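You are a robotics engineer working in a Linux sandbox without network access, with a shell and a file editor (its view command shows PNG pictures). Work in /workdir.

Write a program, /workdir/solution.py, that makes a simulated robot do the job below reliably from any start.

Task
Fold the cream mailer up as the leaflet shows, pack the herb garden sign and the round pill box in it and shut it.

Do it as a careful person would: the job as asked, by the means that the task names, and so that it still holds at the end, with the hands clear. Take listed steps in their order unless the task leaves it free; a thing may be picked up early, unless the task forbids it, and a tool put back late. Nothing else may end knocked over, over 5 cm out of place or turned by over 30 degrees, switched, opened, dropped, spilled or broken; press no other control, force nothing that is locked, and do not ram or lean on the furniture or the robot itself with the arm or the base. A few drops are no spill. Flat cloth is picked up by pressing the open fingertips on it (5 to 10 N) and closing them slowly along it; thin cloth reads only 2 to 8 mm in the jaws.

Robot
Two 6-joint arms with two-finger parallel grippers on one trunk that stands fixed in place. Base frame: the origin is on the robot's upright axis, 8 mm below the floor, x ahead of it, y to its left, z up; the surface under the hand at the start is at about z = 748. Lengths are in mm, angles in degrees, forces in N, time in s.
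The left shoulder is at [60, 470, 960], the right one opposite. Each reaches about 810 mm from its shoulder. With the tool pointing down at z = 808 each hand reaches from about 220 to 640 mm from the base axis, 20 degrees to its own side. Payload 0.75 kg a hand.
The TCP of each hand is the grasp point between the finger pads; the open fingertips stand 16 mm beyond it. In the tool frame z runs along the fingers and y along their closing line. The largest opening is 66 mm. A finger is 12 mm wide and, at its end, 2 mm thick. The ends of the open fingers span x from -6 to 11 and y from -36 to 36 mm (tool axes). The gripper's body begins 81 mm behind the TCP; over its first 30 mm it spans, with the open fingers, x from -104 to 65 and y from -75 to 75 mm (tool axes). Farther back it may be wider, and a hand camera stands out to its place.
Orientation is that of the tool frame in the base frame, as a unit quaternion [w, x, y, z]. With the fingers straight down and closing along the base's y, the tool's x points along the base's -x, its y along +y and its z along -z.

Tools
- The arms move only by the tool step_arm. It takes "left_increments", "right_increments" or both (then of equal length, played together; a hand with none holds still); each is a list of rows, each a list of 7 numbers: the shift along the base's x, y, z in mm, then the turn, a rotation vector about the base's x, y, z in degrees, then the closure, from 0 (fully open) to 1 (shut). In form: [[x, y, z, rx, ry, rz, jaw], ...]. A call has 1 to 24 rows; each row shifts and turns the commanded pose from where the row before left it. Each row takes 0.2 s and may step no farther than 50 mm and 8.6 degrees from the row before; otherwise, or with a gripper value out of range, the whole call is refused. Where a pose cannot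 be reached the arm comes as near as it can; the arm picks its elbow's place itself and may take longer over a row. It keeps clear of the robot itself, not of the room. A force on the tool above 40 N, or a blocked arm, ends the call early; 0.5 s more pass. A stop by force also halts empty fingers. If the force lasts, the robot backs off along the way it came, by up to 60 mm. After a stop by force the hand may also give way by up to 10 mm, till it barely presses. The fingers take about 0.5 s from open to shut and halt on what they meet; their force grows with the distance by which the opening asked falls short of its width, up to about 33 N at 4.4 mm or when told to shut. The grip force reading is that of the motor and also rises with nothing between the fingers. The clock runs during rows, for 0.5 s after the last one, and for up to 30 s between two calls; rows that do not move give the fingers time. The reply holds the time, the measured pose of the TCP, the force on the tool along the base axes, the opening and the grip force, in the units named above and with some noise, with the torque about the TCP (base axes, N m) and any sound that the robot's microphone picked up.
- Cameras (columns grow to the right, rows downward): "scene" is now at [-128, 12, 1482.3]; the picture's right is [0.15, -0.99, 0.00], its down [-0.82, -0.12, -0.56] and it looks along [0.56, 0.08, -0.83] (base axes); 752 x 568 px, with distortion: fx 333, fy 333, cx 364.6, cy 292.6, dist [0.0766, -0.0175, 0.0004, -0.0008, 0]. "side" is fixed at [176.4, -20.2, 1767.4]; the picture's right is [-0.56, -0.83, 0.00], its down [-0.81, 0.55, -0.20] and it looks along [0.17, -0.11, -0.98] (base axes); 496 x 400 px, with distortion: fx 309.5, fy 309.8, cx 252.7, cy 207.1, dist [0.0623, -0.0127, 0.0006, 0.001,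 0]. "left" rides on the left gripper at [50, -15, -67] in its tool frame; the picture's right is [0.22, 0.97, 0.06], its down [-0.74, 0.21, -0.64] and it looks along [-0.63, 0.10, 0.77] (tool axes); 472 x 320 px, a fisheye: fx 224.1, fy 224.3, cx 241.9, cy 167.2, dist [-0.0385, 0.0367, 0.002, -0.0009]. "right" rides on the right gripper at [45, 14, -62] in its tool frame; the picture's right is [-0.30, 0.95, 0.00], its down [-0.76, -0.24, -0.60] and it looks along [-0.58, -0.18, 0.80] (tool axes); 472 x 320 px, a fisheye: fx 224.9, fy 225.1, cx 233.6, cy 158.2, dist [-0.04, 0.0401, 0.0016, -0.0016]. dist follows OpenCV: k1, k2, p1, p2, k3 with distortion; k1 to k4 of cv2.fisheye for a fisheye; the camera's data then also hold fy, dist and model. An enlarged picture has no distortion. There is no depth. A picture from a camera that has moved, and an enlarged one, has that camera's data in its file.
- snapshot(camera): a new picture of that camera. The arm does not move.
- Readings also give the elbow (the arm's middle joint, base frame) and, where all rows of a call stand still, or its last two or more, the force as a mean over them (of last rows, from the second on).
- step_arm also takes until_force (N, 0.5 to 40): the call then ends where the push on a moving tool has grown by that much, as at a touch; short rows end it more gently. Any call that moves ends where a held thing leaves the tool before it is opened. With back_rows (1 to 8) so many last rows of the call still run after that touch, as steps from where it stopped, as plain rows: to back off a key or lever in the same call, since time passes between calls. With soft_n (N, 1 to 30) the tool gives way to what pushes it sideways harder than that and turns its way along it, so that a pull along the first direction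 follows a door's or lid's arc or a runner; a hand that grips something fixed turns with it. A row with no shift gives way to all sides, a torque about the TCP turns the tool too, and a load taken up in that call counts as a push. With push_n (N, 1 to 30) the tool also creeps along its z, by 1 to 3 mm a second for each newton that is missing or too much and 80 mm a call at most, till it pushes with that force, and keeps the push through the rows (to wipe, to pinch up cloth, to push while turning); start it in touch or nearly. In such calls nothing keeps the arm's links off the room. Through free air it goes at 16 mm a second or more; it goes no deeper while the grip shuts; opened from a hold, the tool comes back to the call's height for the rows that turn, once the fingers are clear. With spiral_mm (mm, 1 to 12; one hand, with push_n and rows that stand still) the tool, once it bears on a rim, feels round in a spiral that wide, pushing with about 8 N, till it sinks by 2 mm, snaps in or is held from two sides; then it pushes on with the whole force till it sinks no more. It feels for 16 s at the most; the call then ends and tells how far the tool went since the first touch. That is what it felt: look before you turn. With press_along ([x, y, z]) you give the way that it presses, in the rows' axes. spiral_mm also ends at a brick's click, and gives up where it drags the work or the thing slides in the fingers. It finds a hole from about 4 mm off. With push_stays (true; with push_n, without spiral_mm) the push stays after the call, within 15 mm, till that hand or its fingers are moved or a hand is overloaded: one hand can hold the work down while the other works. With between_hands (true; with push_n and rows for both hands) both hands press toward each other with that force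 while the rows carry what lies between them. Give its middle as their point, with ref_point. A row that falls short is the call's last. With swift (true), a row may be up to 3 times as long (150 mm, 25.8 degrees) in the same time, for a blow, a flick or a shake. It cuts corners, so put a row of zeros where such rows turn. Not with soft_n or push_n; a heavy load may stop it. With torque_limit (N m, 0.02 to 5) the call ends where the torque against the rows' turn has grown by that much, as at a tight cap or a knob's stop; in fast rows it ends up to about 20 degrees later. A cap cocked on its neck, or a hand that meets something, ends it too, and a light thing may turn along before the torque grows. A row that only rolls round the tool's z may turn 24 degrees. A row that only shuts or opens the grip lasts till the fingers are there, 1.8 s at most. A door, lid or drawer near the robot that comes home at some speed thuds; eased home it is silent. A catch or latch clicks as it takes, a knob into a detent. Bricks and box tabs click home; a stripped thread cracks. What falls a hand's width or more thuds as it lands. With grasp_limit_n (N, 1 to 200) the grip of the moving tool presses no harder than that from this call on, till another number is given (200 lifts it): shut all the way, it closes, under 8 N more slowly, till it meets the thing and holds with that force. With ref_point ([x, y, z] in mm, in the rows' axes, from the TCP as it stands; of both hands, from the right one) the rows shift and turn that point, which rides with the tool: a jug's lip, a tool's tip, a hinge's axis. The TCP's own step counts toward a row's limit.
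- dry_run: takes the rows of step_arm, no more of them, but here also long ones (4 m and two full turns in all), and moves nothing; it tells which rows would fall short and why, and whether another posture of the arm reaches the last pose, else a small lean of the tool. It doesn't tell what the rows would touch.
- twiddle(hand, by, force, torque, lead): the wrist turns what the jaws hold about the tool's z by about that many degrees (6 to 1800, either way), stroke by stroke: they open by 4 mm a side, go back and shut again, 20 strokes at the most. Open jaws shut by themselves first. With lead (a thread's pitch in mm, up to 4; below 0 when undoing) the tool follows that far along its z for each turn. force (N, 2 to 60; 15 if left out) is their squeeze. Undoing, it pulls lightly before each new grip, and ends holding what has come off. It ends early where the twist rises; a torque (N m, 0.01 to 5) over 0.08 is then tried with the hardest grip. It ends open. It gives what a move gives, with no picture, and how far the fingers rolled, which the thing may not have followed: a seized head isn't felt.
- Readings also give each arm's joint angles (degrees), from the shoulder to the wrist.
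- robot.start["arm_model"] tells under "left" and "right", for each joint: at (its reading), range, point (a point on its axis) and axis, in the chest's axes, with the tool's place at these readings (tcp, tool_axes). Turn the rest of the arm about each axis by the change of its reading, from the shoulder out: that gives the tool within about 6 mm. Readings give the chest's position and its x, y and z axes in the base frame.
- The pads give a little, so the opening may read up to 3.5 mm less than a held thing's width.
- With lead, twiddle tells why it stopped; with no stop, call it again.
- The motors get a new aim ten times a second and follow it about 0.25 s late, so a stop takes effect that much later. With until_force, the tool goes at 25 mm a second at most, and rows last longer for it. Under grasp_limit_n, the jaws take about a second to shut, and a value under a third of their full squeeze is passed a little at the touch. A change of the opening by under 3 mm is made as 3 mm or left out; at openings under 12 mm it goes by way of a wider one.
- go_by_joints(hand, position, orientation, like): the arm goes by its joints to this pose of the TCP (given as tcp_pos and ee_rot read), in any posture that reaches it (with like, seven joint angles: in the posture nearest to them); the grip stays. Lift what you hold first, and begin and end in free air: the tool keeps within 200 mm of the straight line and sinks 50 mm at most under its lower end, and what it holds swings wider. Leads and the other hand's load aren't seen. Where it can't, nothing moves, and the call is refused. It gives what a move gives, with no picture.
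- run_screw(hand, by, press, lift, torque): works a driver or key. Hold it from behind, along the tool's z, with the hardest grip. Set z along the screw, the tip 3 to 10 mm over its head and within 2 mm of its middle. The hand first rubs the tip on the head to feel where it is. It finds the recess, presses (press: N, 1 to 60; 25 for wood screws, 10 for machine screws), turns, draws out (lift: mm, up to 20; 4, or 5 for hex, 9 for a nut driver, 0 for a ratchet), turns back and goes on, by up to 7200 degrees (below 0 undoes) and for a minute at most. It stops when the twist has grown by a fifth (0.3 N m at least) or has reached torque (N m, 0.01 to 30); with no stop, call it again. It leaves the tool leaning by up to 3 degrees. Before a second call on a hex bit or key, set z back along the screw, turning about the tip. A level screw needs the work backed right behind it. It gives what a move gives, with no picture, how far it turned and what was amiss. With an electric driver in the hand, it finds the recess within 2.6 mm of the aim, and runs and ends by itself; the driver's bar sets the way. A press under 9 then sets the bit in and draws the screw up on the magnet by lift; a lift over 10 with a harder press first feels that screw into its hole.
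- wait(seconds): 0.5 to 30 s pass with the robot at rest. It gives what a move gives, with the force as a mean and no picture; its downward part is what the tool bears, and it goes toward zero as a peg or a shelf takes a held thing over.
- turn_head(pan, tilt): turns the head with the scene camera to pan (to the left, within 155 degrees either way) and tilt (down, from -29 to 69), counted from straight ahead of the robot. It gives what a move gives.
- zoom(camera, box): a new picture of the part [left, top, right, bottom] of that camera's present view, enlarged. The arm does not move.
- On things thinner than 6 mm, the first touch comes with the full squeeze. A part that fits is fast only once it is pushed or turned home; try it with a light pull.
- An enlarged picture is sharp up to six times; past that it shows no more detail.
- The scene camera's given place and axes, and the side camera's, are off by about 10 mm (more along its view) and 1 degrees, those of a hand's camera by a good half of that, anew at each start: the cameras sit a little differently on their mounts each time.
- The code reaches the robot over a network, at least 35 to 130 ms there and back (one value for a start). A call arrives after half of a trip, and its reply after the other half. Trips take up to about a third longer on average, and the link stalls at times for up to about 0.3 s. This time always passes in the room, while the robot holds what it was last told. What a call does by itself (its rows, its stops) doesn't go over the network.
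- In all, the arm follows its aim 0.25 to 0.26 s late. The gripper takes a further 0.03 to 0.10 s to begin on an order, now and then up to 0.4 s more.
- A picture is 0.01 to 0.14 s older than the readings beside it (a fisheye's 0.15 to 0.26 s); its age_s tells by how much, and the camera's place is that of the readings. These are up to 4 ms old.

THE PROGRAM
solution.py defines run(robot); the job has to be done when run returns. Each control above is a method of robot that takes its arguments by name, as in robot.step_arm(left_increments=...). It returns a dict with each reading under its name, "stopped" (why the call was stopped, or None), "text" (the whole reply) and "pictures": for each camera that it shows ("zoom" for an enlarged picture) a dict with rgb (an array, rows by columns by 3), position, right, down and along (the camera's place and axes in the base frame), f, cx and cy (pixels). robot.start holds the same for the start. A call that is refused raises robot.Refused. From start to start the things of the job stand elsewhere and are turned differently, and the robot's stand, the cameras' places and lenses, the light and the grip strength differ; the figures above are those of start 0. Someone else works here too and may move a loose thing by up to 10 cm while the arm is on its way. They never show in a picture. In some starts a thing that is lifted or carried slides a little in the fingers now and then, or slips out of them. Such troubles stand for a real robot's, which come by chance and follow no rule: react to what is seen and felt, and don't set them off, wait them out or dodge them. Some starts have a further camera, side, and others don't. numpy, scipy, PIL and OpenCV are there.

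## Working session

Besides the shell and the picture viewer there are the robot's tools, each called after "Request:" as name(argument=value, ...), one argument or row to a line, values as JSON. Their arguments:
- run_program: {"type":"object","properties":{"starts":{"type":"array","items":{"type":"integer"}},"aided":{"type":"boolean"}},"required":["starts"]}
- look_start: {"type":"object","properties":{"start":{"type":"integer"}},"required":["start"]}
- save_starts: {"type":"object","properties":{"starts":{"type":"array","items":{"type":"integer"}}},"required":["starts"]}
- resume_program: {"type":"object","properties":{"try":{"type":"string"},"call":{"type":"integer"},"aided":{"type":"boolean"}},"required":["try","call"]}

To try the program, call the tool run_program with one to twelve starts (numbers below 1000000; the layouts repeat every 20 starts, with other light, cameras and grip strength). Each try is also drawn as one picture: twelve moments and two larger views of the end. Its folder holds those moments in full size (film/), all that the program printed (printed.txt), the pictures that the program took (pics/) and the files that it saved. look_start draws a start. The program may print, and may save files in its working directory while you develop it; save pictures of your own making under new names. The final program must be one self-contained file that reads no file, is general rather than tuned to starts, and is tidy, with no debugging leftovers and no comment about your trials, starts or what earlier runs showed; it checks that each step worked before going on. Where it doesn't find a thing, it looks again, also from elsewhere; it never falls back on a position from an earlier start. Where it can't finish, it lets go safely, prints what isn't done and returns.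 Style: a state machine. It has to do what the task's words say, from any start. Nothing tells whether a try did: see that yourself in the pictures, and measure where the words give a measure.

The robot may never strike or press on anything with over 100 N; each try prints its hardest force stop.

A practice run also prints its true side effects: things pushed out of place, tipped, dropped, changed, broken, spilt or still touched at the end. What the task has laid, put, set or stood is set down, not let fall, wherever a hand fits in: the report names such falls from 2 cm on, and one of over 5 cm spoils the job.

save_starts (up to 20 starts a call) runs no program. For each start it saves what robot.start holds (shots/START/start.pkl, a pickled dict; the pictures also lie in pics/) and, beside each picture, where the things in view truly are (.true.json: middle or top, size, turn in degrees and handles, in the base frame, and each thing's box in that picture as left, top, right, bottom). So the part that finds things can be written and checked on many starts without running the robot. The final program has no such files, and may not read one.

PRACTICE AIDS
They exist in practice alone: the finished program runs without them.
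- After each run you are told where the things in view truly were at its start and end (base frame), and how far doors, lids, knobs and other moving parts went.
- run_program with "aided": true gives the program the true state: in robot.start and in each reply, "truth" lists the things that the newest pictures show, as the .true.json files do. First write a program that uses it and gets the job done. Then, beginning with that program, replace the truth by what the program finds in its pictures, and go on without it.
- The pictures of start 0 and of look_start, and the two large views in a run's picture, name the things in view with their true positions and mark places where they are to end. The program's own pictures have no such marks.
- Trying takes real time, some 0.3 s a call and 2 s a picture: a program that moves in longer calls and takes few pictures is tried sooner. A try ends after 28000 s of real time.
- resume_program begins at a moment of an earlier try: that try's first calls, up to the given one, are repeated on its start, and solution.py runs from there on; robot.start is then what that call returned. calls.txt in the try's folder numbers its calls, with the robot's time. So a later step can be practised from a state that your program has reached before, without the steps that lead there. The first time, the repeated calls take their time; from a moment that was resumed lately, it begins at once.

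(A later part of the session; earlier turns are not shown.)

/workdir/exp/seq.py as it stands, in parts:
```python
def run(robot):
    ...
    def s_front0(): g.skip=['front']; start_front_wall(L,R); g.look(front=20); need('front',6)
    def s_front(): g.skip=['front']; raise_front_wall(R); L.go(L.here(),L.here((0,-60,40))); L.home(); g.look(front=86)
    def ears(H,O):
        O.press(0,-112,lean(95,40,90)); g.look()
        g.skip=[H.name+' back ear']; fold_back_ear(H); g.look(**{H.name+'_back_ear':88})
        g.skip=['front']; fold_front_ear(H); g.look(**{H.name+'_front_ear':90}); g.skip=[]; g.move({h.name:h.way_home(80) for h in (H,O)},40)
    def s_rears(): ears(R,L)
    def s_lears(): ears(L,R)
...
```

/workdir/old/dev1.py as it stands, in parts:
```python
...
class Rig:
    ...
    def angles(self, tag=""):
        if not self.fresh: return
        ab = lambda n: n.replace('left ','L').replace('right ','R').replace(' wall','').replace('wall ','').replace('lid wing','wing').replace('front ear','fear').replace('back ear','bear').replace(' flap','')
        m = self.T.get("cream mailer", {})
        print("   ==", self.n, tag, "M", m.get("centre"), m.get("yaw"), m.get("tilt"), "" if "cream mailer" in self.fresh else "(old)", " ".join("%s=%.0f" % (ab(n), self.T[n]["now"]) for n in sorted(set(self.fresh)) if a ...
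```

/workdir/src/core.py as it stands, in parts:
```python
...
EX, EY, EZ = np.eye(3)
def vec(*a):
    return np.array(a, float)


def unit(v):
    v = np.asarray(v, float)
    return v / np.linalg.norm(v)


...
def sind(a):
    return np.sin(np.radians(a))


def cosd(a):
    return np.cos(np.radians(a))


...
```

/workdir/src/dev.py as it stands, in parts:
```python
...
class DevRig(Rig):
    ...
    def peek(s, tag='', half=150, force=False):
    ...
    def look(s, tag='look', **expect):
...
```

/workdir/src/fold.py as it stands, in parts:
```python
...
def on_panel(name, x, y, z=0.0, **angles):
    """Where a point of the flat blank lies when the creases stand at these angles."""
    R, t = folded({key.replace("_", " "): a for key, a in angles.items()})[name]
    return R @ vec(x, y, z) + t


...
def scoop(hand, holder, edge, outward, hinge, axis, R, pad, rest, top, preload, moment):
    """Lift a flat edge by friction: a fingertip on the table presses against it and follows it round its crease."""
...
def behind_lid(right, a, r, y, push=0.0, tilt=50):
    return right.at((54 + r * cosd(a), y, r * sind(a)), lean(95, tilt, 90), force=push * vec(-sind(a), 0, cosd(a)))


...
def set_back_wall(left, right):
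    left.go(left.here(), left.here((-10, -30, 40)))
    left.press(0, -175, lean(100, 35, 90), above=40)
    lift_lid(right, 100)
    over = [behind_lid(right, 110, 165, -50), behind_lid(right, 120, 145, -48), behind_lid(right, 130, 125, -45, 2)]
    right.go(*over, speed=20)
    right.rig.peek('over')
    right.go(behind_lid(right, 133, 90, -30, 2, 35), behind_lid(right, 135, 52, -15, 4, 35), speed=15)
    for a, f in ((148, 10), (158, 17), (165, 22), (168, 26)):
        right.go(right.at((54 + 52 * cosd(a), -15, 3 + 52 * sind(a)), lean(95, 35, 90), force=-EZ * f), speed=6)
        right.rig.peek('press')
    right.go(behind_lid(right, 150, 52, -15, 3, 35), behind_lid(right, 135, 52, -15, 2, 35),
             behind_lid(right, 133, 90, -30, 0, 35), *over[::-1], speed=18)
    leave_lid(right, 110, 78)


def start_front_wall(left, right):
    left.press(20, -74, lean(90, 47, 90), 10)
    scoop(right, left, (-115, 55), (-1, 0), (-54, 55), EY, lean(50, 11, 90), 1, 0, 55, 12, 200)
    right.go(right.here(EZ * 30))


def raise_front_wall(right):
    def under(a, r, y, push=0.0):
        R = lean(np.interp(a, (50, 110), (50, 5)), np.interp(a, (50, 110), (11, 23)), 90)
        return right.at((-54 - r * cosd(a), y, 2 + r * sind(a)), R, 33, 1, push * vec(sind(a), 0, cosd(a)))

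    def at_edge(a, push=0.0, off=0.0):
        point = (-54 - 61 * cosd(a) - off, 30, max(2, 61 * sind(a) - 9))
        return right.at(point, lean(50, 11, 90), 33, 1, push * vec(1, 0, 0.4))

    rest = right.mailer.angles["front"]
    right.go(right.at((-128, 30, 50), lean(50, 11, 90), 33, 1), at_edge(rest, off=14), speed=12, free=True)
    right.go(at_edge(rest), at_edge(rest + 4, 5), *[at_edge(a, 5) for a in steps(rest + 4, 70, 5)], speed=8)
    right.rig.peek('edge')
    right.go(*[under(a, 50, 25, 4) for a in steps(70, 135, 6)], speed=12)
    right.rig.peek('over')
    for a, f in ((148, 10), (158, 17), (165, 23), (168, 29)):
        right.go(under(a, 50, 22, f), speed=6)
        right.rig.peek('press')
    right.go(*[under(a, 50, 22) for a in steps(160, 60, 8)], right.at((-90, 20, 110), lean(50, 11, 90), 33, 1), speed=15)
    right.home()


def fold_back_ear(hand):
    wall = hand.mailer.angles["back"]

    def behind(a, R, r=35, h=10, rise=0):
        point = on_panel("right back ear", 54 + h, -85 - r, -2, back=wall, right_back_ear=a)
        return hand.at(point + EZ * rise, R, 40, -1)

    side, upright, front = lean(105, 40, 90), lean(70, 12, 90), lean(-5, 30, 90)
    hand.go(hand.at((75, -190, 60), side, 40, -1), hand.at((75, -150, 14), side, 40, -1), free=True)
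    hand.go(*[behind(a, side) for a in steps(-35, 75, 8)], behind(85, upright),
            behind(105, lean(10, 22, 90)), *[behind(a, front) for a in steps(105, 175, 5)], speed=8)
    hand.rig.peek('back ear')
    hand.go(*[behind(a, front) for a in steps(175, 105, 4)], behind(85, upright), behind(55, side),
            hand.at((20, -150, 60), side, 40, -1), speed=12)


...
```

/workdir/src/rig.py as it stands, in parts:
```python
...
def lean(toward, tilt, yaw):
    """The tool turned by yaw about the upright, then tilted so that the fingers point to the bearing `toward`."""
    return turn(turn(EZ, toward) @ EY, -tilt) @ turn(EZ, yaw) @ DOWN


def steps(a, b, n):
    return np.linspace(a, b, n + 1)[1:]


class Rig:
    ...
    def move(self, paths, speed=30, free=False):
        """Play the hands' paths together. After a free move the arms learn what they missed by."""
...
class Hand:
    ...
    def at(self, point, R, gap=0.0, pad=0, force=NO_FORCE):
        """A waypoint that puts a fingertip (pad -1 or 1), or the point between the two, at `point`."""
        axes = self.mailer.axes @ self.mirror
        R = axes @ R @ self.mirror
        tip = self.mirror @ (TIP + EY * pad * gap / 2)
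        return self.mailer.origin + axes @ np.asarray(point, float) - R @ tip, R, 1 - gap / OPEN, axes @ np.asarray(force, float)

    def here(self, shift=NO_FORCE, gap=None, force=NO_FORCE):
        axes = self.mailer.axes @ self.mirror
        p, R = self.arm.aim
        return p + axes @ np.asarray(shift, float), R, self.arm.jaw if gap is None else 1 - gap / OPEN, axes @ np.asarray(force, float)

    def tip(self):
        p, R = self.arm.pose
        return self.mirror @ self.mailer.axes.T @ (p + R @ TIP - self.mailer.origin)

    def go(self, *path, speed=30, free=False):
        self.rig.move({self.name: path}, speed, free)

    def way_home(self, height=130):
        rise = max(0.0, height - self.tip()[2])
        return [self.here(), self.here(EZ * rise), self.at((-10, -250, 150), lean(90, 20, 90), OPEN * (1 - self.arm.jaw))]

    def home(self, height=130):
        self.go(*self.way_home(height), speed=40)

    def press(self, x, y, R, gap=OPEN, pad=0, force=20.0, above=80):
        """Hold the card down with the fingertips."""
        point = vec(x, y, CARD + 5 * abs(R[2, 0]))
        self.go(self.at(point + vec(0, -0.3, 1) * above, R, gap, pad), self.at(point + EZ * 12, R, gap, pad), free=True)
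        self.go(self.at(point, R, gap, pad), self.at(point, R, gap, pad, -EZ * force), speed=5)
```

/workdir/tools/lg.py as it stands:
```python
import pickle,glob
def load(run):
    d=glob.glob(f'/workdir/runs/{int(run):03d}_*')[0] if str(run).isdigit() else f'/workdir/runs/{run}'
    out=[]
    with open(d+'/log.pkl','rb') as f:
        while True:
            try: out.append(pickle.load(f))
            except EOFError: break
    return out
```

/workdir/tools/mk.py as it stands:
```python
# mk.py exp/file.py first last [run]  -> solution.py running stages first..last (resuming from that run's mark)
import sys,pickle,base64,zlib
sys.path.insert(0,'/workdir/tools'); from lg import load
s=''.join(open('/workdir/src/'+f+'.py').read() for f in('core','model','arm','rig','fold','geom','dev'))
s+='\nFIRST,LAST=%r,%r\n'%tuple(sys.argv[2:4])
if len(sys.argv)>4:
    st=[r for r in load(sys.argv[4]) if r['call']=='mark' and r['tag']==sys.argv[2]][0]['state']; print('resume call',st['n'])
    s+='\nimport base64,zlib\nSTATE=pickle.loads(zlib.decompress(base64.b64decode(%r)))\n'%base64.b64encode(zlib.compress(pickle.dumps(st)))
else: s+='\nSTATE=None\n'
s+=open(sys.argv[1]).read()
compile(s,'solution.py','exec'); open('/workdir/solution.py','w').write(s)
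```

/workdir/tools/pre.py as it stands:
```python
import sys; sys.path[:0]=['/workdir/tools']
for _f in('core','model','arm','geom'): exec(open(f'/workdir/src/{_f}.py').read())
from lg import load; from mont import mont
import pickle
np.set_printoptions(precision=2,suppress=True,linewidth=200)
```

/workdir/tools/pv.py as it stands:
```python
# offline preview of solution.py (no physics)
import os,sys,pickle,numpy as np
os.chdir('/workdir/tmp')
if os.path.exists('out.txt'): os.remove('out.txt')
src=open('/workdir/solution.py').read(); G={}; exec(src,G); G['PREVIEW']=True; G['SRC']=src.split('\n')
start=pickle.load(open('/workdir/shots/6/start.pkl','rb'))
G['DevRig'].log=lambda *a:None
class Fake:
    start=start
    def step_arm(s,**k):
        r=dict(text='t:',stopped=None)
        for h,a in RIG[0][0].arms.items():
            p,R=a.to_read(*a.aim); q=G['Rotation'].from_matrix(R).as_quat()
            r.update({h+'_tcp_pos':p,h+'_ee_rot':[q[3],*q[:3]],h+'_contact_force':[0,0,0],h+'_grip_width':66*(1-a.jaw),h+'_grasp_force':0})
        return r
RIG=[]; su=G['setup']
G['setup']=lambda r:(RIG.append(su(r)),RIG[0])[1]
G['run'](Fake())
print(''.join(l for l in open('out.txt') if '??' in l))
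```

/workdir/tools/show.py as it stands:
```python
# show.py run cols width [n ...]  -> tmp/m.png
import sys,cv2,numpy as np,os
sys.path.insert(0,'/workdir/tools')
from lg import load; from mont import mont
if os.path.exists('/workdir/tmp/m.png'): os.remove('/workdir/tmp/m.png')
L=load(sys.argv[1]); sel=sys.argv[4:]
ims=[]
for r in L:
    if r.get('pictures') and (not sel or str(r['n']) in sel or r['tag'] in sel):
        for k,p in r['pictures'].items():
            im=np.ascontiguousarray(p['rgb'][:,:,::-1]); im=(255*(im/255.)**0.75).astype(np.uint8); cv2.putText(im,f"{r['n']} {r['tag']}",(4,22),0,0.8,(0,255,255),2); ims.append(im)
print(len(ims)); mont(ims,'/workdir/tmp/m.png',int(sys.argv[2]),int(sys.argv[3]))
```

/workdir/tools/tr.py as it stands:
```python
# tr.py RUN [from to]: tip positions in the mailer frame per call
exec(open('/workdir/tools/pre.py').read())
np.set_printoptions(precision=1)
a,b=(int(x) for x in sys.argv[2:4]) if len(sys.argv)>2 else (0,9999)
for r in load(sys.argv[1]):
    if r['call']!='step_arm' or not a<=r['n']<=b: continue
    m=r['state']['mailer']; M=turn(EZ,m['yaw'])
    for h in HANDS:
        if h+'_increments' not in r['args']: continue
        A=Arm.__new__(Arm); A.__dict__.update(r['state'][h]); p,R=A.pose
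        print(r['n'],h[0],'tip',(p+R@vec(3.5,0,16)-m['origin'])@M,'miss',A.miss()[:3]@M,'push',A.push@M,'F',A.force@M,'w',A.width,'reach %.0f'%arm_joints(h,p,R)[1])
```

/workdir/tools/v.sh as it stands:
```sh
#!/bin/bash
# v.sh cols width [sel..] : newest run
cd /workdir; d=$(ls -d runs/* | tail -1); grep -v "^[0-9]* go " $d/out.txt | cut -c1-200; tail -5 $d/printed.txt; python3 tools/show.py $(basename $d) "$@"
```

```bash
cd /workdir && python3 tools/tr.py 34 54 61;python3 tools/tr.py 34 9 20; python3 tools/show.py 034_start6 4 480 13 19 21 33 42 47 60 63
```

```text
54 l tip [19.9 76.5 19.9] miss [-0.1  2.4  1.5] push [0. 0. 0.] F [-1.2  1.5  2.3] w 9.8 reach 441
55 l tip [21.7 73.5  6.8] miss [ 1.5 -0.4  0.3] push [  0.   0. -20.] F [-0.   0.5 19.2] w 9.8 reach 443
56 r tip [-91.2  55.   17.5] miss [0.1 0.2 0.5] push [0. 0. 0.] F [-0.2  0.6  1.7] w 66.0 reach 517
57 r tip [-90.   54.2   4.8] miss [-7.6 -0.4 -0.3] push [ 0.  0. -2.] F [-5.3 -8.2  6.1] w 66.0 reach 520
58 l tip [ 3.  60.6  6.8] miss [-16.5 -13.3   0.3] push [ -8.4   0.  -22. ] F [-0.1  2.8 27.1] w 9.8 reach 444
58 r tip [-77.8  53.8   5.5] miss [ 4.5 -0.8  0.4] push [12.  0. -2.] F [-12.6  -3.6   7.8] w 66.0 reach 523
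59 r tip [-28.5  35.3  40.7] miss [ 27.6 -18.9 -14.4] push [ 9.6  0.  -7.9] F [-3.7 -1.3 -1.4] w 66.0 reach 533
61 l tip [18.4 71.5  6.9] miss [-1.6 -2.4  0.4] push [  0.   0. -20.] F [-1.9  1.5 19.7] w 9.8 reach 444
61 r tip [-91.1  53.7  41.1] miss [ 0.1 -1.  -0.5] push [0. 0. 0.] F [ 2.   4.1 -1.9] w 66.0 reach 517
9 r tip [181.4 -94.6  16.3] miss [-0.2  0.3 -0.2] push [0. 0. 0.] F [-0.4  0.5  0.7] w 66.0 reach 569
10 r tip [179.7 -94.1   6.3] miss [ 6.4 -2.5  1.9] push [ 0.  0. -2.] F [ 5.8  3.  -1.1] w 66.0 reach 565
11 l tip [-27.  -23.3   7.1] miss [ 1.  -1.3  0.9] push [  4.6  -1.7 -22. ] F [-8.6  4.8 23.4] w 65.7 reach 469
11 r tip [172.2 -88.7   6.4] miss [-1.1  3.   2. ] push [-6.6  2.4 -2. ] F [ 6.4 -3.6 -0.2] w 66.0 reach 564
12 r tip [ 95.7 -77.2 117.2] miss [-19.6  14.7  -5.5] push [-5.3  2.4 -4.2] F [ 4.4  5.6 -0.8] w 66.0 reach 542
14 l tip [-27.  -23.5   7.1] miss [ 1.  -1.5  0.9] push [  0.   0. -20.] F [-2.8  3.3 22.8] w 65.8 reach 469
14 r tip [175.4 -99.1  77.3] miss [ 2.2 -1.2 -0.3] push [0. 0. 0.] F [-2.1 -1.1  0.5] w 66.0 reach 565
15 r tip [  -9.5 -250.6  149.8] miss [ 0.5 -0.6 -0.2] push [0. 0. 0.] F [ 1.8  1.8 -0.3] w 66.0 reach 295
17 r tip [237.3 -93.6  12. ] miss [-0.4  1.4 -0.8] push [0. 0. 0.] F [-3.3 -2.2  1.6] w 0.0 reach 517
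18 r tip [242.4 -60.   21.7] miss [ 8.  -9.9 -3.5] push [0. 0. 0.] F [ 6.1 -1.3 -3. ] w 0.0 reach 531
20 r tip [ 45.4 -57.5 177. ] miss [16.  -7.5 -1.2] push [0. 0. 0.] F [ 8.3  2.9 -1.6] w 0.0 reach 390
8
```

View /workdir/tmp/m.png

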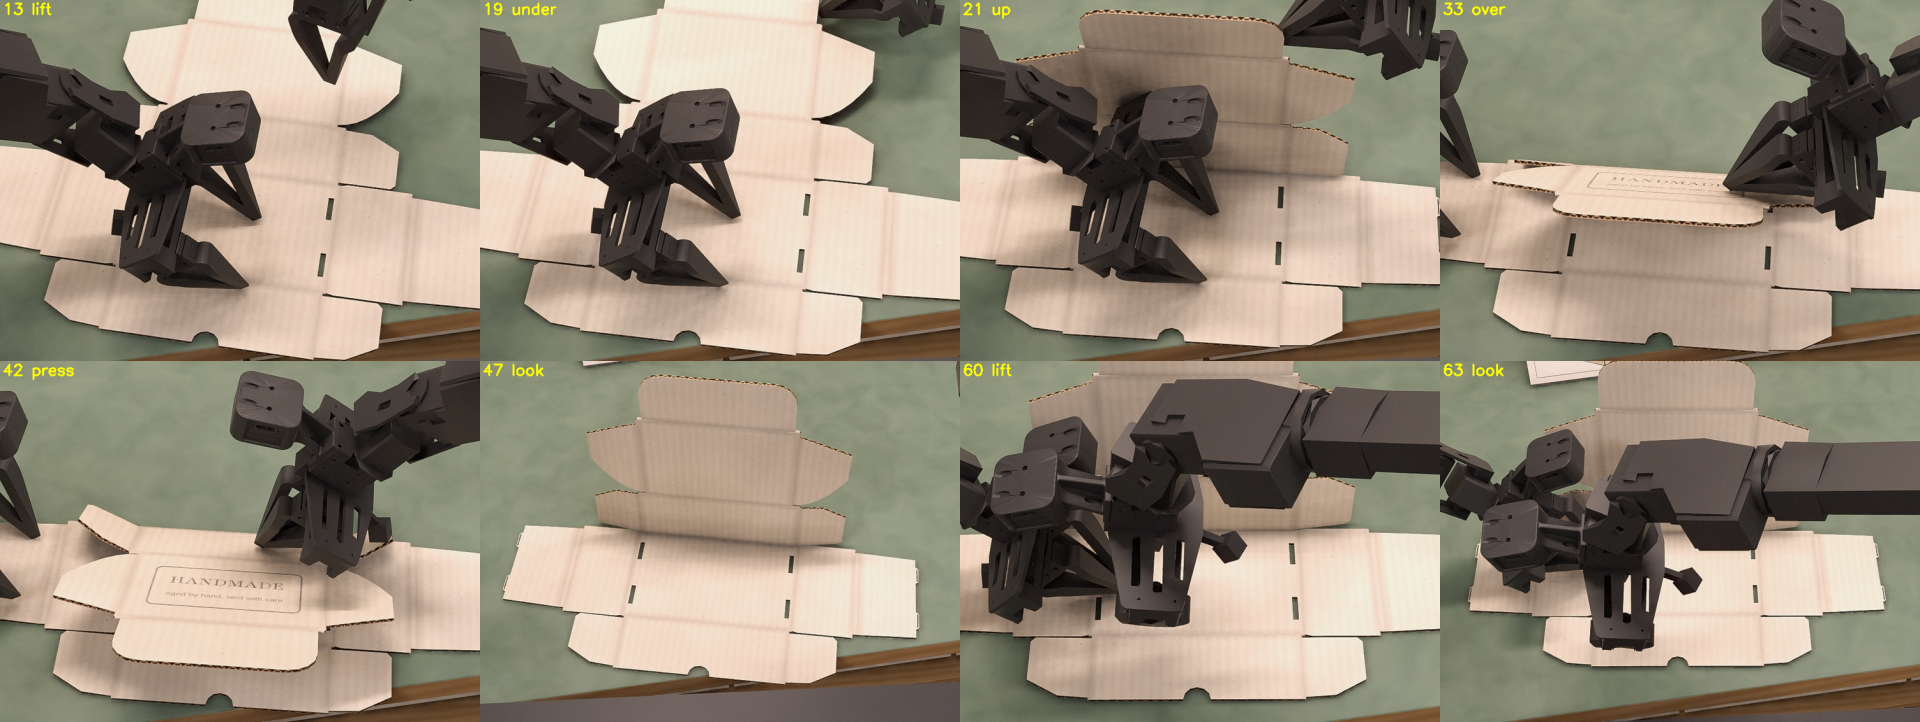

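```bash
cd /workdir
python3 - <<'E'
s=open('src/fold.py').read()
s=s.replace('''behind_lid(right, 135, 52, -15, 4, 35), speed=15)
    for a, f in ((148, 10), (158, 17), (165, 22), (168, 26)):
        right.go(right.at((54 + 52 * cosd(a), -15, 3 + 52 * sind(a)), lean(95, 35, 90), force=-EZ * f), speed=6)
        right.rig.peek('press')
    right.go(behind_lid(right, 150, 52, -15, 3, 35), behind_lid(right, 135, 52, -15, 2, 35),''','''behind_lid(right, 135, 64, -15, 4, 35), speed=15)
    for a, f in ((146, 10), (154, 17), (160, 22), (164, 26)):
        right.go(right.at((54 + 60 * cosd(a), -15, 4 + 60 * sind(a)), lean(95, 35, 90), force=-f * unit((0.36, 0, 1))), speed=6)
        right.rig.peek('press')
    right.go(behind_lid(right, 150, 60, -15, 3, 35), behind_lid(right, 135, 60, -15, 2, 35),''')
a=s.index('def start_front_wall'); b=s.index('def fold_back_ear')
s=s[:a]+'''def start_front_wall(left, right):
    left.press(-8, -68, lean(90, 40, 90))
    scoop(right, left, (-115, 22), (-1, 0), (-54, 22), EY, lean(60, 15, 90), 1, 0, 40, 11, 200)
    right.go(right.here(EZ * 30))


def raise_front_wall(left, right):
    def under(a, r, push=0.0):
        R = lean(np.interp(a, (50, 110), (20, 5)), np.interp(a, (50, 110), (18, 23)), np.interp(a, (70, 130), (90, 115)))
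        way = min(a + 12, 160) if a > 120 else a
        return right.at((-54 - r * cosd(a), 55, 2 + r * sind(a)), R, 33, 1, push * vec(sind(way), 0, cosd(way)))

    def at_edge(a, push=0.0, off=0.0):
        point = (-54 - 61 * cosd(a) + 3 - off, 55, max(1, 61 * sind(a) - 10))
        return right.at(point, lean(20, 18, 90), 33, 1, push * vec(1, 0, 0.4))

    rest = right.mailer.angles["front"]
    left.go(left.here(), left.here((0, -25, 20)))
    left.press(12, -152, lean(95, 38, 90), above=20)
    right.go(right.at((-124, 55, 50), lean(20, 18, 90), 33, 1), right.at((-124, 55, 12), lean(20, 18, 90), 33, 1), speed=12, free=True)
    right.go(at_edge(rest, off=12), at_edge(rest), at_edge(rest + 4, 5), *[at_edge(a, 5) for a in steps(rest + 4, 70, 5)], speed=8)
    right.rig.peek('edge')
    right.go(*[under(a, 51, 4) for a in steps(70, 135, 6)], speed=12)
    right.rig.peek('over')
    for a, f in ((146, 10), (154, 17), (160, 22), (164, 26)):
        right.go(under(a, 53, f), speed=6)
        right.rig.peek('press')
    right.go(*[under(a, 50) for a in steps(160, 70, 8)], right.at((-85, 50, 110), lean(20, 18, 90), 33, 1), speed=15)
    right.home()


'''+s[b:]
open('src/fold.py','w').write(s)
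s=open('exp/seq.py').read()
s=s.replace("raise_front_wall(R); L.go(L.here(),L.here((0,-60,40)));","raise_front_wall(L,R);")
open('exp/seq.py','w').write(s)
E
python3 tools/mk.py exp/seq.py back front 34 && python3 tools/pv.py
```

```text
resume call 24
   ?? start_front_wall left.press(-8, -68, lean(90, 40, 90)) | 9 l:left wing(0,rail,8)
   ?? start_front_wall left.press(-8, -68, lean(90, 40, 90)) | 7 l:left wing(0,rail,6)
   ?? scoop hand.rig.move({holder.name: [holder.here(force=bra | 4 l:left wing(0,rail,3)
   ?? scoop hand.rig.move({holder.name: [holder.here(force=-EZ | 7 l:left wing(0,rail,6)
   ?? raise_front_wall left.go(left.here(), left.here((0, -25, 20))) | 6 l:left wing(0,rail,4)
   ?? raise_front_wall right.go(*[under(a, 51, 4) for a in steps(70, 135, | 6 hands(10,d405/rail,5)
   ?? raise_front_wall right.go(under(a, 53, f), speed=6) | 2 hands(11,d405/rail,0)
   ?? raise_front_wall right.go(under(a, 53, f), speed=6) | 2 hands(11,d405/rail,1)
   ?? raise_front_wall right.go(under(a, 53, f), speed=6) | 2 hands(11,d405/rail,0)
   ?? raise_front_wall right.go(*[under(a, 50) for a in steps(160, 70, 8) | 18 hands(10,d405/rail,6)
```

```bash
cd /workdir && sed -i 's/left.press(-8, -68, lean(90, 40, 90))/left.press(-15, -70, lean(84, 40, 84), 58)/' src/fold.py && python3 tools/mk.py exp/seq.py back front 34 && python3 tools/pv.py | head -4
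```

```text
resume call 24
   ?? start_front_wall left.press(-15, -70, lean(84, 40, 84), 58) | 9 l:left wing(1,rail,8)
   ?? start_front_wall left.press(-15, -70, lean(84, 40, 84), 58) | 7 l:left wing(1,rail,6)
   ?? scoop hand.rig.move({holder.name: [holder.here(force=bra | 4 l:left wing(1,rail,3)
   ?? scoop hand.rig.move({holder.name: [holder.here(force=-EZ | 7 l:left wing(1,rail,6)
```

Request:
resume_program(
  try="runs/034_start6",
  call=24,
  aided=true,
)

```text
start 6: the program ran to its end; ended at 71 s after 18 calls; force stops 1, the hardest at 41 N; side effects: om back is still touched; om lid is still touched; om left inner is still touched; picture: runs/035_start6/film.png
truly, at the start (base frame, mm): cream mailer middle [364.0, 24.0, 747.0], turned -91.0 degrees; herb garden sign middle [541.0, -395.0, 753.0], turned -17.0 degrees; cream mailer inside top [368.0, 24.0, 748.0], turned -91.0 degrees; round pill box middle [308.0, 338.0, 753.0], turned 50.0 degrees; cream mailer left wall top middle [366.0, 177.0, 747.0], turned to 0.0 degrees (shut 90.0, open 0.0); cream mailer left outer wall middle [366.0, 143.0, 747.0], turned to -0.0 degrees (shut 90.0, open 0.0); cream mailer left inner wall middle [367.0, 210.0, 747.0], turned to 0.0 degrees (shut 90.0, open 0.0); cream mailer left back ear middle [449.0, 131.0, 747.0], turned to 0.0 degrees (shut 90.0, open 0.0); cream mailer left front ear middle [283.0, 134.0, 747.0], turned to -0.0 degrees (shut 90.0, open 0.0); cream mailer left lid wing middle [533.0, 121.0, 747.0], turned to 0.0 degrees (shut 90.0, open 0.0); cream mailer back wall middle [449.0, 23.0, 747.0], turned to -0.0 degrees (shut 90.0, open 0.0); cream mailer front wall middle [280.0, 25.0, 747.0], turned to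 0.0 degrees (shut 90.0, open 0.0); cream mailer lid middle [532.0, 21.0, 747.0], turned to -0.0 degrees (shut 90.0, open 0.0); cream mailer right front ear middle [279.0, -84.0, 747.0], turned to -0.0 degrees (shut 90.0, open 0.0); cream mailer right outer wall middle [362.0, -95.0, 747.0], turned to -0.0 degrees (shut 90.0, open 0.0); cream mailer right wall top middle [362.0, -129.0, 747.0], turned to 0.0 degrees (shut 90.0, open 0.0)
truly, at the end (base frame, mm): cream mailer middle [357.0, -11.0, 747.0], turned -97.0 degrees; herb garden sign middle [541.0, -395.0, 753.0], turned -17.0 degrees; cream mailer inside top [361.0, -12.0, 748.0], turned -97.0 degrees; round pill box middle [308.0, 338.0, 753.0], turned 50.0 degrees; cream mailer left inner wall middle [380.0, 173.0, 747.0], turned to 0.4 degrees (shut 90.0, open 0.0); cream mailer left wall top middle [376.0, 141.0, 747.0], turned to -0.4 degrees (shut 90.0, open 0.0); cream mailer back wall middle [384.0, -15.0, 762.0], turned to 150.3 degrees (shut 90.0, open 0.0); cream mailer lid middle [310.0, -5.0, 799.0], turned to 4.8 degrees (shut 90.0, open 0.0); cream mailer left outer wall middle [372.0, 107.0, 747.0], turned to 0.0 degrees (shut 90.0, open 0.0); cream mailer left back ear middle [405.0, 87.0, 774.0], turned to -38.4 degrees (shut 90.0, open 0.0); cream mailer right back ear middle [379.0, -118.0, 774.0], turned to -38.4 degrees (shut 90.0, open 0.0); cream mailer right lid wing middle [297.0, -104.0, 799.0], turned to 0.2 degrees (shut 90.0, open 0.0); cream mailer left lid wing middle [323.0, 93.0, 799.0], turned to -0.0 degrees (shut 90.0, open 0.0); cream mailer front wall middle [273.0, 0.0, 747.0], turned to 0.0 degrees (shut 90.0, open 0.0); cream mailer right outer wall middle [341.0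, -129.0, 747.0], turned to 0.0 degrees (shut 90.0, open 0.0); cream mailer left front ear middle [288.0, 107.0, 747.0], turned to 1.4 degrees (shut 90.0, open 0.0)
truly, parts that move: cream mailer left wall top turns from 90 (shut) to 0 (open) degrees: 0 at the start, -0.4 to 0.9 on the way, -0.4 at the end; cream mailer left outer wall turns from 90 (shut) to 0 (open) degrees: -0 at the start, -0 to 2.7 on the way, 0 at the end; cream mailer left inner wall turns from 90 (shut) to 0 (open) degrees: 0 at the start, 0 to 0.7 on the way, 0.4 at the end; cream mailer left back ear turns from 90 (shut) to 0 (open) degrees: 0 at the start, -38.7 to 0 on the way, -38.4 at the end; cream mailer left front ear turns from 90 (shut) to 0 (open) degrees: -0 at the start, -0 to 2.3 on the way, 1.4 at the end; cream mailer left lid wing turns from 90 (shut) to 0 (open) degrees: 0 at the start, 0 to 0 on the way, -0 at the end; cream mailer back wall turns from 90 (shut) to 0 (open) degrees: -0 at the start, -0 to 150.4 on the way, 150.3 at the end; cream mailer front wall turns from 90 (shut) to 0 (open) degrees: 0 at the start, 0 to 0.2 on the way, 0 at the end
```

```bash
cd /workdir; tools/v.sh 6 320
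```

```text
# 24 t=46 back
    29 r miss [ 5.  -4.  -0.9] F [ 6.   0.6 -1.2] w 0.0
   == 30 under M [357.0, -11.0, 752.0] -7.0 3  Louter=3 Lfear=2 back=37 lid=4 w 64.3 0.0
    31 r miss [ 6.7 -4.3 -1.3] F [ 3.5  0.8 -0.6] w 0.0
   == 33 over M [357.0, -11.0, 747.0] -7.0   Louter=2 back=128 lid=10 w 64.5 0.0
    35 r miss [ 4.5 -1.9  4.4] F [ 1.9 -5.3 17.5] w 0.0
   == 36 press M [357.0, -11.0, 747.0] -7.0   Lbear=-9 back=142 lid=5 Rbear=-9 w 64.6 0.0
    37 r miss [ 6.1 -2.   7.9] F [ 3.9 -7.2 24.9] w 0.0
   == 38 press M [357.0, -11.0, 747.0] -7.0   Lbear=-18 back=146 Rbear=-18 w 64.6 0.0
    39 r miss [ 6.6 -2.4 10.3] F [  2.  -10.5  31. ] w 0.0
   == 40 press M [357.0, -11.0, 747.0] -7.0   Lbear=-28 back=150 Rbear=-28 w 64.6 0.0
   !! 41 ['stops so far: 1, the hardest at 41 N', 'stopped in row 1 (right hand): the force on the tool passed its limit at 41 N (the readings are from after the stop); the commande']
TROUBLE stopped in row 1 (right hand): the force on the tool passed its limit at 41 N (the readings are from after the stop); the commanded pose is now the measured one
   == 42 trouble M [357.0, -11.0, 747.0] -7.0   Lbear=-38 Rbear=-38 w 65.2 0.0
6
```

```bash
cd /workdir && sed -i 's/((146, 10), (154, 17), (160, 22), (164, 26))/((146, 12), (153, 22))/' src/fold.py && python3 tools/mk.py exp/seq.py back front 34
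```

```text
resume call 24
```

Request:
resume_program(
  try="runs/034_start6",
  call=24,
  aided=true,
)

```text
start 6: the program ran to its end; ended at 131 s after 51 calls; force stops 0; side effects: none; picture: runs/036_start6/film.png
truly, at the start (base frame, mm): cream mailer middle [364.0, 24.0, 747.0], turned -91.0 degrees; herb garden sign middle [541.0, -395.0, 753.0], turned -17.0 degrees; cream mailer inside top [368.0, 24.0, 748.0], turned -91.0 degrees; round pill box middle [308.0, 338.0, 753.0], turned 50.0 degrees; cream mailer left wall top middle [366.0, 177.0, 747.0], turned to 0.0 degrees (shut 90.0, open 0.0); cream mailer left outer wall middle [366.0, 143.0, 747.0], turned to -0.0 degrees (shut 90.0, open 0.0); cream mailer left inner wall middle [367.0, 210.0, 747.0], turned to 0.0 degrees (shut 90.0, open 0.0); cream mailer left back ear middle [449.0, 131.0, 747.0], turned to 0.0 degrees (shut 90.0, open 0.0); cream mailer left front ear middle [283.0, 134.0, 747.0], turned to -0.0 degrees (shut 90.0, open 0.0); cream mailer left lid wing middle [533.0, 121.0, 747.0], turned to 0.0 degrees (shut 90.0, open 0.0); cream mailer back wall middle [449.0, 23.0, 747.0], turned to -0.0 degrees (shut 90.0, open 0.0); cream mailer front wall middle [280.0, 25.0, 747.0], turned to 0.0 degrees (shut 90.0, open 0.0); cream mailer lid middle [532.0, 21.0, 747.0], turned to -0.0 degrees (shut 90.0, open 0.0); cream mailer right front ear middle [279.0, -84.0, 747.0], turned to -0.0 degrees (shut 90.0, open 0.0); cream mailer right outer wall middle [362.0, -95.0, 747.0], turned to -0.0 degrees (shut 90.0, open 0.0); cream mailer right wall top middle [362.0, -129.0, 747.0], turned to 0.0 degrees (shut 90.0, open 0.0)
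truly, at the end (base frame, mm): cream mailer middle [443.0, -31.0, 747.0], turned -71.0 degrees; herb garden sign middle [541.0, -395.0, 753.0], turned -17.0 degrees; cream mailer inside top [447.0, -30.0, 748.0], turned -71.0 degrees; round pill box middle [308.0, 338.0, 753.0], turned 50.0 degrees; cream mailer left lid wing middle [485.0, 89.0, 858.0], turned to -0.0 degrees (shut 90.0, open 0.0); cream mailer left inner wall middle [381.0, 144.0, 747.0], turned to 1.0 degrees (shut 90.0, open 0.0); cream mailer right front ear middle [418.0, -155.0, 774.0], turned to 0.0 degrees (shut 90.0, open 0.0); cream mailer left wall top middle [392.0, 113.0, 747.0], turned to -0.2 degrees (shut 90.0, open 0.0); cream mailer left back ear middle [469.0, 93.0, 774.0], turned to -10.2 degrees (shut 90.0, open 0.0); cream mailer left outer wall middle [403.0, 81.0, 747.0], turned to 0.0 degrees (shut 90.0, open 0.0); cream mailer right inner wall middle [505.0, -207.0, 747.0], turned to 0.1 degrees (shut 90.0, open 0.0); cream mailer left front ear middle [346.0, 50.0, 774.0], turned to 0.3 degrees (shut 90.0, open 0.0); cream mailer right wall top middle [494.0, -175.0, 747.0], turned to -0.0 degrees (shut 90.0, open 0.0); cream mailer right outer wall middle [482.0, -144.0, 747.0], turned to 0.1 degrees (shut 90.0, open 0.0); cream mailer right lid wing middle [550.0, -99.0, 858.0], turned to 0.2 degrees (shut 90.0, open 0.0); cream mailer front wall middle [381.0, -53.0, 775.0], turned to 68.3 degrees (shut 90.0, open 0.0)
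truly, parts that move: cream mailer left wall top turns from 90 (shut) to 0 (open) degrees: 0 at the start, -0.4 to 0.9 on the way, -0.2 at the end; cream mailer left outer wall turns from 90 (shut) to 0 (open) degrees: -0 at the start, -0.2 to 2.7 on the way, 0 at the end; cream mailer left inner wall turns from 90 (shut) to 0 (open) degrees: 0 at the start, 0 to 1 on the way, 1 at the end; cream mailer left back ear turns from 90 (shut) to 0 (open) degrees: 0 at the start, -21.3 to 0 on the way, -10.2 at the end; cream mailer left front ear turns from 90 (shut) to 0 (open) degrees: -0 at the start, -0 to 2.2 on the way, 0.3 at the end; cream mailer left lid wing turns from 90 (shut) to 0 (open) degrees: 0 at the start, 0 to 0 on the way, -0 at the end; cream mailer back wall turns from 90 (shut) to 0 (open) degrees: -0 at the start, -0 to 147.4 on the way, 75.5 at the end; cream mailer front wall turns from 90 (shut) to 0 (open) degrees: 0 at the start, 0 to 132.9 on the way, 68.3 at the end
```

```bash
cd /workdir; tools/v.sh 6 320
```

```text
# 24 t=46 back
    29 r miss [ 5.2 -3.8  0. ] F [ 6.1  0.8 -1.2] w 0.0
   == 30 under M [357.0, -11.0, 752.0] -7.0 3  Louter=3 Lfear=2 back=37 lid=4 w 64.3 0.0
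    31 r miss [ 6.5 -4.5 -1.4] F [ 3.5  0.7 -0.2] w 0.0
   == 33 over M [357.0, -11.0, 747.0] -7.0   Louter=2 back=127 lid=10 w 64.5 0.0
    35 r miss [ 4.4 -1.1  4.4] F [ 2.2 -3.9 18.7] w 0.0
   == 36 press M [357.0, -11.0, 747.0] -7.0   Lbear=-9 back=142 lid=5 Rbear=-9 w 64.6 0.0
    37 r miss [ 4.8 -1.4  6. ] F [ 5.5 -5.2 27. ] w 0.0
   == 38 press M [357.0, -11.0, 747.0] -7.0   Lbear=-21 back=147 Rbear=-21 w 64.5 0.0
   == 43 look M [357.0, -12.0, 747.0] -8.0   Lbear=-10 back=81 Rbear=-10 w 65.7 0.0
# 43 t=80 move
    47 r miss [-7.2  4.1  1. ] F [-7.1 -0.7 11. ] w 0.0
   == 49 look M [386.0, -25.0, 747.0] -1.0    w 0.0 0.0
# 49 t=89 front0
    53 r miss [-9.3  0.3 -0.1] F [ -7.8 -10.   11.9] w 66.0
    55 r miss [-3.8 -1.6 -8.8] F [-12.2  -1.    0.2] w 66.0
   == 56 lift M [387.0, -25.0, 747.0] 0.0   back=78 front=31 w 57.9 66.0
   == 59 look M [388.0, -25.0, 747.0] 0.0   front=12 w 57.8 66.0
# 59 t=105 front
    64 r miss [ 7.5 -3.6 -3.1] F [-5.8 -4.7 -0.1] w 33.3
   == 65 edge M [409.0, -30.0, 752.0] 8.0 3  front=62 w 65.8 33.3
   == 67 over M [433.0, -32.0, 747.0] 16.0   back=77 front=107 w 66.0 33.0
    68 r miss [-0.6 -4.2 -8.6] F [-7.4 -5.2  7. ] w 32.9
   == 69 press M [443.0, -32.0, 747.0] 19.0   front=117 w 66.0 32.9
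    70 r miss [ 2.1 -2.4 -6.8] F [-6.7 -1.7 17.9] w 34.9
   == 71 press M [443.0, -32.0, 747.0] 19.0   front=133 w 66.0 34.9
   == 75 look M [443.0, -31.0, 747.0] 19.0   front=68 lid=4 w 66.0 32.5
# 75 t=130 rears
13
```

```bash
cd /workdir
python3 - <<'E'
s=open('src/fold.py').read()
s=s.replace('''    for a, f in ((146, 12), (153, 22)):
        right.go(right.at((54 + 60 * cosd(a), -15, 4 + 60 * sind(a)), lean(95, 35, 90), force=-f * unit((0.36, 0, 1))), speed=6)
        right.rig.peek('press')
    right.go(behind_lid(right, 150, 60, -15, 3, 35), behind_lid(right, 135, 60, -15, 2, 35),''','''    right.go(right.at((4, -15, 37), lean(95, 35, 90), force=(-4.5, 0, -13)), speed=6)
    right.rig.peek('press')
    right.go(behind_lid(right, 135, 60, -15, 2, 35),''')
s=s.replace('''    for a, f in ((146, 12), (153, 22)):
        right.go(under(a, 53, f), speed=6)
        right.rig.peek('press')
    right.go(*[under(a, 50) for a in steps(160, 70, 8)]''','''    right.go(under(147, 53, 14), speed=6)
    right.rig.peek('press')
    right.go(*[under(a, 50) for a in steps(147, 70, 7)]''')
s=s.replace("lean(95, 38, 90), above=20","lean(90, 38, 90), above=20").replace("left.press(0, -175, lean(100, 35, 90)","left.press(0, -175, lean(100, 35, 100)")
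a=s.index('def fold_back_ear')
s=s[:a]+'''EAR_WAYS = {"back": ((-40, 115, 38, 135), (45, 110, 35, 135), (90, 95, 20, 140), (120, 55, 14, 140), (165, 15, 17, 140)),
            "front": ((-40, 85, 40, 90), (45, 90, 38, 90), (90, 100, 27, 90), (120, 125, 20, 90), (165, 150, 14, 90))}


def fold_ear(hand, wall):
    """Sweep an ear round its crease with the shut fingers, low down so that its wall does not tip."""
    ways = np.array(EAR_WAYS[wall], float).T
    x = {"back": 66, "front": -66}[wall]

    def behind(a, r=36, rise=0):
        point = on_panel("right %s ear" % wall, x, -85 - r, -3, **{wall: hand.mailer.angles[wall], "right %s ear" % wall: a})
        return hand.at(point + EZ * rise, lean(*[np.interp(a, ways[0], w) for w in ways[1:]]))

    outside = vec(x * 1.45, -122, 12)
    hand.go(hand.at(outside + (0, -70, 50), lean(*ways[1:, 0])), hand.at(outside + (0, -25, 4), lean(*ways[1:, 0])), free=True)
    hand.go(hand.at(outside, lean(*ways[1:, 0])), *[behind(a) for a in steps(-15, 90, 7)], speed=10)
    hand.rig.peek(wall + ' ear')
    hand.go(*[behind(a) for a in steps(90, 170, 6)], speed=10)
    hand.rig.peek(wall + ' ear')
    hand.go(*[behind(a) for a in steps(170, 60, 6)], hand.at((x / 4, -150, 50), lean(*ways[1:, 1])), speed=18)
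'''
open('src/fold.py','w').write(s)
s=open('exp/seq.py').read()
s=s.replace('back=86','back=71').replace('front=86','front=71')
a=s.index('    def ears'); b=s.index('    def s_rears')
s=s[:a]+'''    def ears(H,O):
        O.press(0,-118,lean(90,40,90)); g.look()
        for w in ('back','front'): g.skip=[H.name+' '+w+' ear']; fold_ear(H,w); g.look(**{H.name+'_'+w+'_ear':78})
        g.skip=[]; g.move({h.name:h.way_home(60) for h in (H,O)},40)
'''+s[b:]
open('exp/seq.py','w').write(s)
E
python3 tools/mk.py exp/seq.py back lears 36; python3 tools/pv.py | tail -n +6
```

```text
resume call 24
   ?? fold_ear hand.go(*[behind(a) for a in steps(170, 60, 6)], h | 12 l:left wing(0,rail,9) l:lid(1,rail,4)
```

```bash
cd /workdir && python3 tools/pv.py; sed -n '/def check/,/def peek/p' src/dev.py | head -3
```

```text
   ?? fold_ear hand.go(hand.at(outside, lean(*ways[1:, 0])), *[be | 16 r:lid(2,rail,15) r:right wing(0,rail,15)
   ?? fold_ear hand.go(*[behind(a) for a in steps(90, 170, 6)], s | 6 r:back(4,tip-,5) r:lid(4,rail,5)
   ?? fold_ear hand.go(*[behind(a) for a in steps(170, 60, 6)], h | 12 r:right wing(0,rail,9) r:lid(1,rail,4)
   ?? fold_ear hand.go(hand.at(outside, lean(*ways[1:, 0])), *[be | 16 l:lid(2,rail,15) l:left wing(0,rail,15)
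   ?? fold_ear hand.go(*[behind(a) for a in steps(90, 170, 6)], s | 6 l:back(4,tip+,5) l:lid(4,rail,5)
   ?? fold_ear hand.go(*[behind(a) for a in steps(170, 60, 6)], h | 12 l:left wing(0,rail,9) l:lid(1,rail,4)

    def check(s, P):
        N = max(map(len, P.values())); worst = {}; skip = set(s.skip); m = s.mailer
        for n, v in PANELS.items():
```

```bash
cd /workdir && sed -i 's/(45, 110, 35, 135), (90, 95, 20, 140), (120, 55, 14, 140), (165, 15, 17, 140)/(45, 105, 33, 140), (90, 75, 19, 152), (120, 42, 16, 152), (165, 10, 19, 150)/' src/fold.py; python3 tools/mk.py exp/seq.py back lears 36; python3 tools/pv.py
```

```text
resume call 24
   ?? fold_ear hand.go(hand.at(outside, lean(*ways[1:, 0])), *[be | 16 r:right wing(0,rail,12)
   ?? fold_ear hand.go(*[behind(a) for a in steps(90, 170, 6)], s | 6 r:back(4,tip-,5)
   ?? fold_ear hand.go(*[behind(a) for a in steps(170, 60, 6)], h | 11 r:right wing(0,rail,8)
   ?? fold_ear hand.go(hand.at(outside, lean(*ways[1:, 0])), *[be | 16 l:left wing(0,rail,12)
   ?? fold_ear hand.go(*[behind(a) for a in steps(90, 170, 6)], s | 6 l:back(4,tip+,5)
   ?? fold_ear hand.go(*[behind(a) for a in steps(170, 60, 6)], h | 11 l:left wing(0,rail,8)
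```

Request:
resume_program(
  try="runs/034_start6",
  call=24,
  aided=true,
)

```text
start 6: the program ran to its end; ended at 170 s after 73 calls; force stops 0; side effects: om right side is still touched; om left dust is still touched; om left back ear is still touched; picture: runs/037_start6/film.png
truly, at the start (base frame, mm): cream mailer middle [364.0, 24.0, 747.0], turned -91.0 degrees; herb garden sign middle [541.0, -395.0, 753.0], turned -17.0 degrees; cream mailer inside top [368.0, 24.0, 748.0], turned -91.0 degrees; round pill box middle [308.0, 338.0, 753.0], turned 50.0 degrees; cream mailer left wall top middle [366.0, 177.0, 747.0], turned to 0.0 degrees (shut 90.0, open 0.0); cream mailer left outer wall middle [366.0, 143.0, 747.0], turned to -0.0 degrees (shut 90.0, open 0.0); cream mailer left inner wall middle [367.0, 210.0, 747.0], turned to 0.0 degrees (shut 90.0, open 0.0); cream mailer left back ear middle [449.0, 131.0, 747.0], turned to 0.0 degrees (shut 90.0, open 0.0); cream mailer left front ear middle [283.0, 134.0, 747.0], turned to -0.0 degrees (shut 90.0, open 0.0); cream mailer left lid wing middle [533.0, 121.0, 747.0], turned to 0.0 degrees (shut 90.0, open 0.0); cream mailer back wall middle [449.0, 23.0, 747.0], turned to -0.0 degrees (shut 90.0, open 0.0); cream mailer front wall middle [280.0, 25.0, 747.0], turned to 0.0 degrees (shut 90.0, open 0.0); cream mailer lid middle [532.0, 21.0, 747.0], turned to -0.0 degrees (shut 90.0, open 0.0); cream mailer right front ear middle [279.0, -84.0, 747.0], turned to -0.0 degrees (shut 90.0, open 0.0); cream mailer right outer wall middle [362.0, -95.0, 747.0], turned to -0.0 degrees (shut 90.0, open 0.0); cream mailer right wall top middle [362.0, -129.0, 747.0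], turned to 0.0 degrees (shut 90.0, open 0.0)
truly, at the end (base frame, mm): cream mailer middle [384.0, -22.0, 761.0], turned -94.0 degrees; herb garden sign middle [541.0, -395.0, 753.0], turned -17.0 degrees; cream mailer inside top [388.0, -23.0, 762.0], turned -94.0 degrees; round pill box middle [308.0, 338.0, 753.0], turned 50.0 degrees; cream mailer right outer wall middle [376.0, -140.0, 747.0], turned to 9.2 degrees (shut 90.0, open 0.0); cream mailer right wall top middle [374.0, -174.0, 747.0], turned to 1.2 degrees (shut 90.0, open 0.0); cream mailer left back ear middle [444.0, 72.0, 809.0], turned to 35.8 degrees (shut 90.0, open 0.0); cream mailer right front ear middle [335.0, -111.0, 782.0], turned to 84.7 degrees (shut 90.0, open 0.0); cream mailer right inner wall middle [372.0, -207.0, 748.0], turned to 1.3 degrees (shut 90.0, open 0.0); cream mailer right back ear middle [435.0, -136.0, 773.0], turned to 22.1 degrees (shut 90.0, open 0.0); cream mailer left outer wall middle [392.0, 95.0, 780.0], turned to 0.1 degrees (shut 90.0, open 0.0); cream mailer left wall top middle [394.0, 128.0, 785.0], turned to 1.1 degrees (shut 90.0, open 0.0); cream mailer left lid wing middle [450.0, 44.0, 882.0], turned to 57.5 degrees (shut 90.0, open 0.0); cream mailer right lid wing middle [441.0, -135.0, 853.0], turned to 45.3 degrees (shut 90.0, open 0.0); cream mailer left inner wall middle [396.0, 161.0, 792.0], turned to 1.1 degrees (shut 90.0, open 0.0); cream mailer back wall middle [450.0, -31.0, 788.0], turned to 65.7 degrees (shut 90.0, open 0.0)
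truly, parts that move: cream mailer left wall top turns from 90 (shut) to 0 (open) degrees: 0 at the start, -0.4 to 1.4 on the way, 1.1 at the end; cream mailer left outer wall turns from 90 (shut) to 0 (open) degrees: -0 at the start, -2.5 to 2.7 on the way, 0.1 at the end; cream mailer left inner wall turns from 90 (shut) to 0 (open) degrees: 0 at the start, 0 to 1.2 on the way, 1.1 at the end; cream mailer left back ear turns from 90 (shut) to 0 (open) degrees: 0 at the start, -11.6 to 58.4 on the way, 35.8 at the end; cream mailer left front ear turns from 90 (shut) to 0 (open) degrees: -0 at the start, -7.4 to 2.2 on the way, -1 at the end; cream mailer left lid wing turns from 90 (shut) to 0 (open) degrees: 0 at the start, 0 to 57.5 on the way, 57.5 at the end; cream mailer back wall turns from 90 (shut) to 0 (open) degrees: -0 at the start, -0 to 142.8 on the way, 65.7 at the end; cream mailer front wall turns from 90 (shut) to 0 (open) degrees: 0 at the start, 0 to 142 on the way, 67.8 at the end
```

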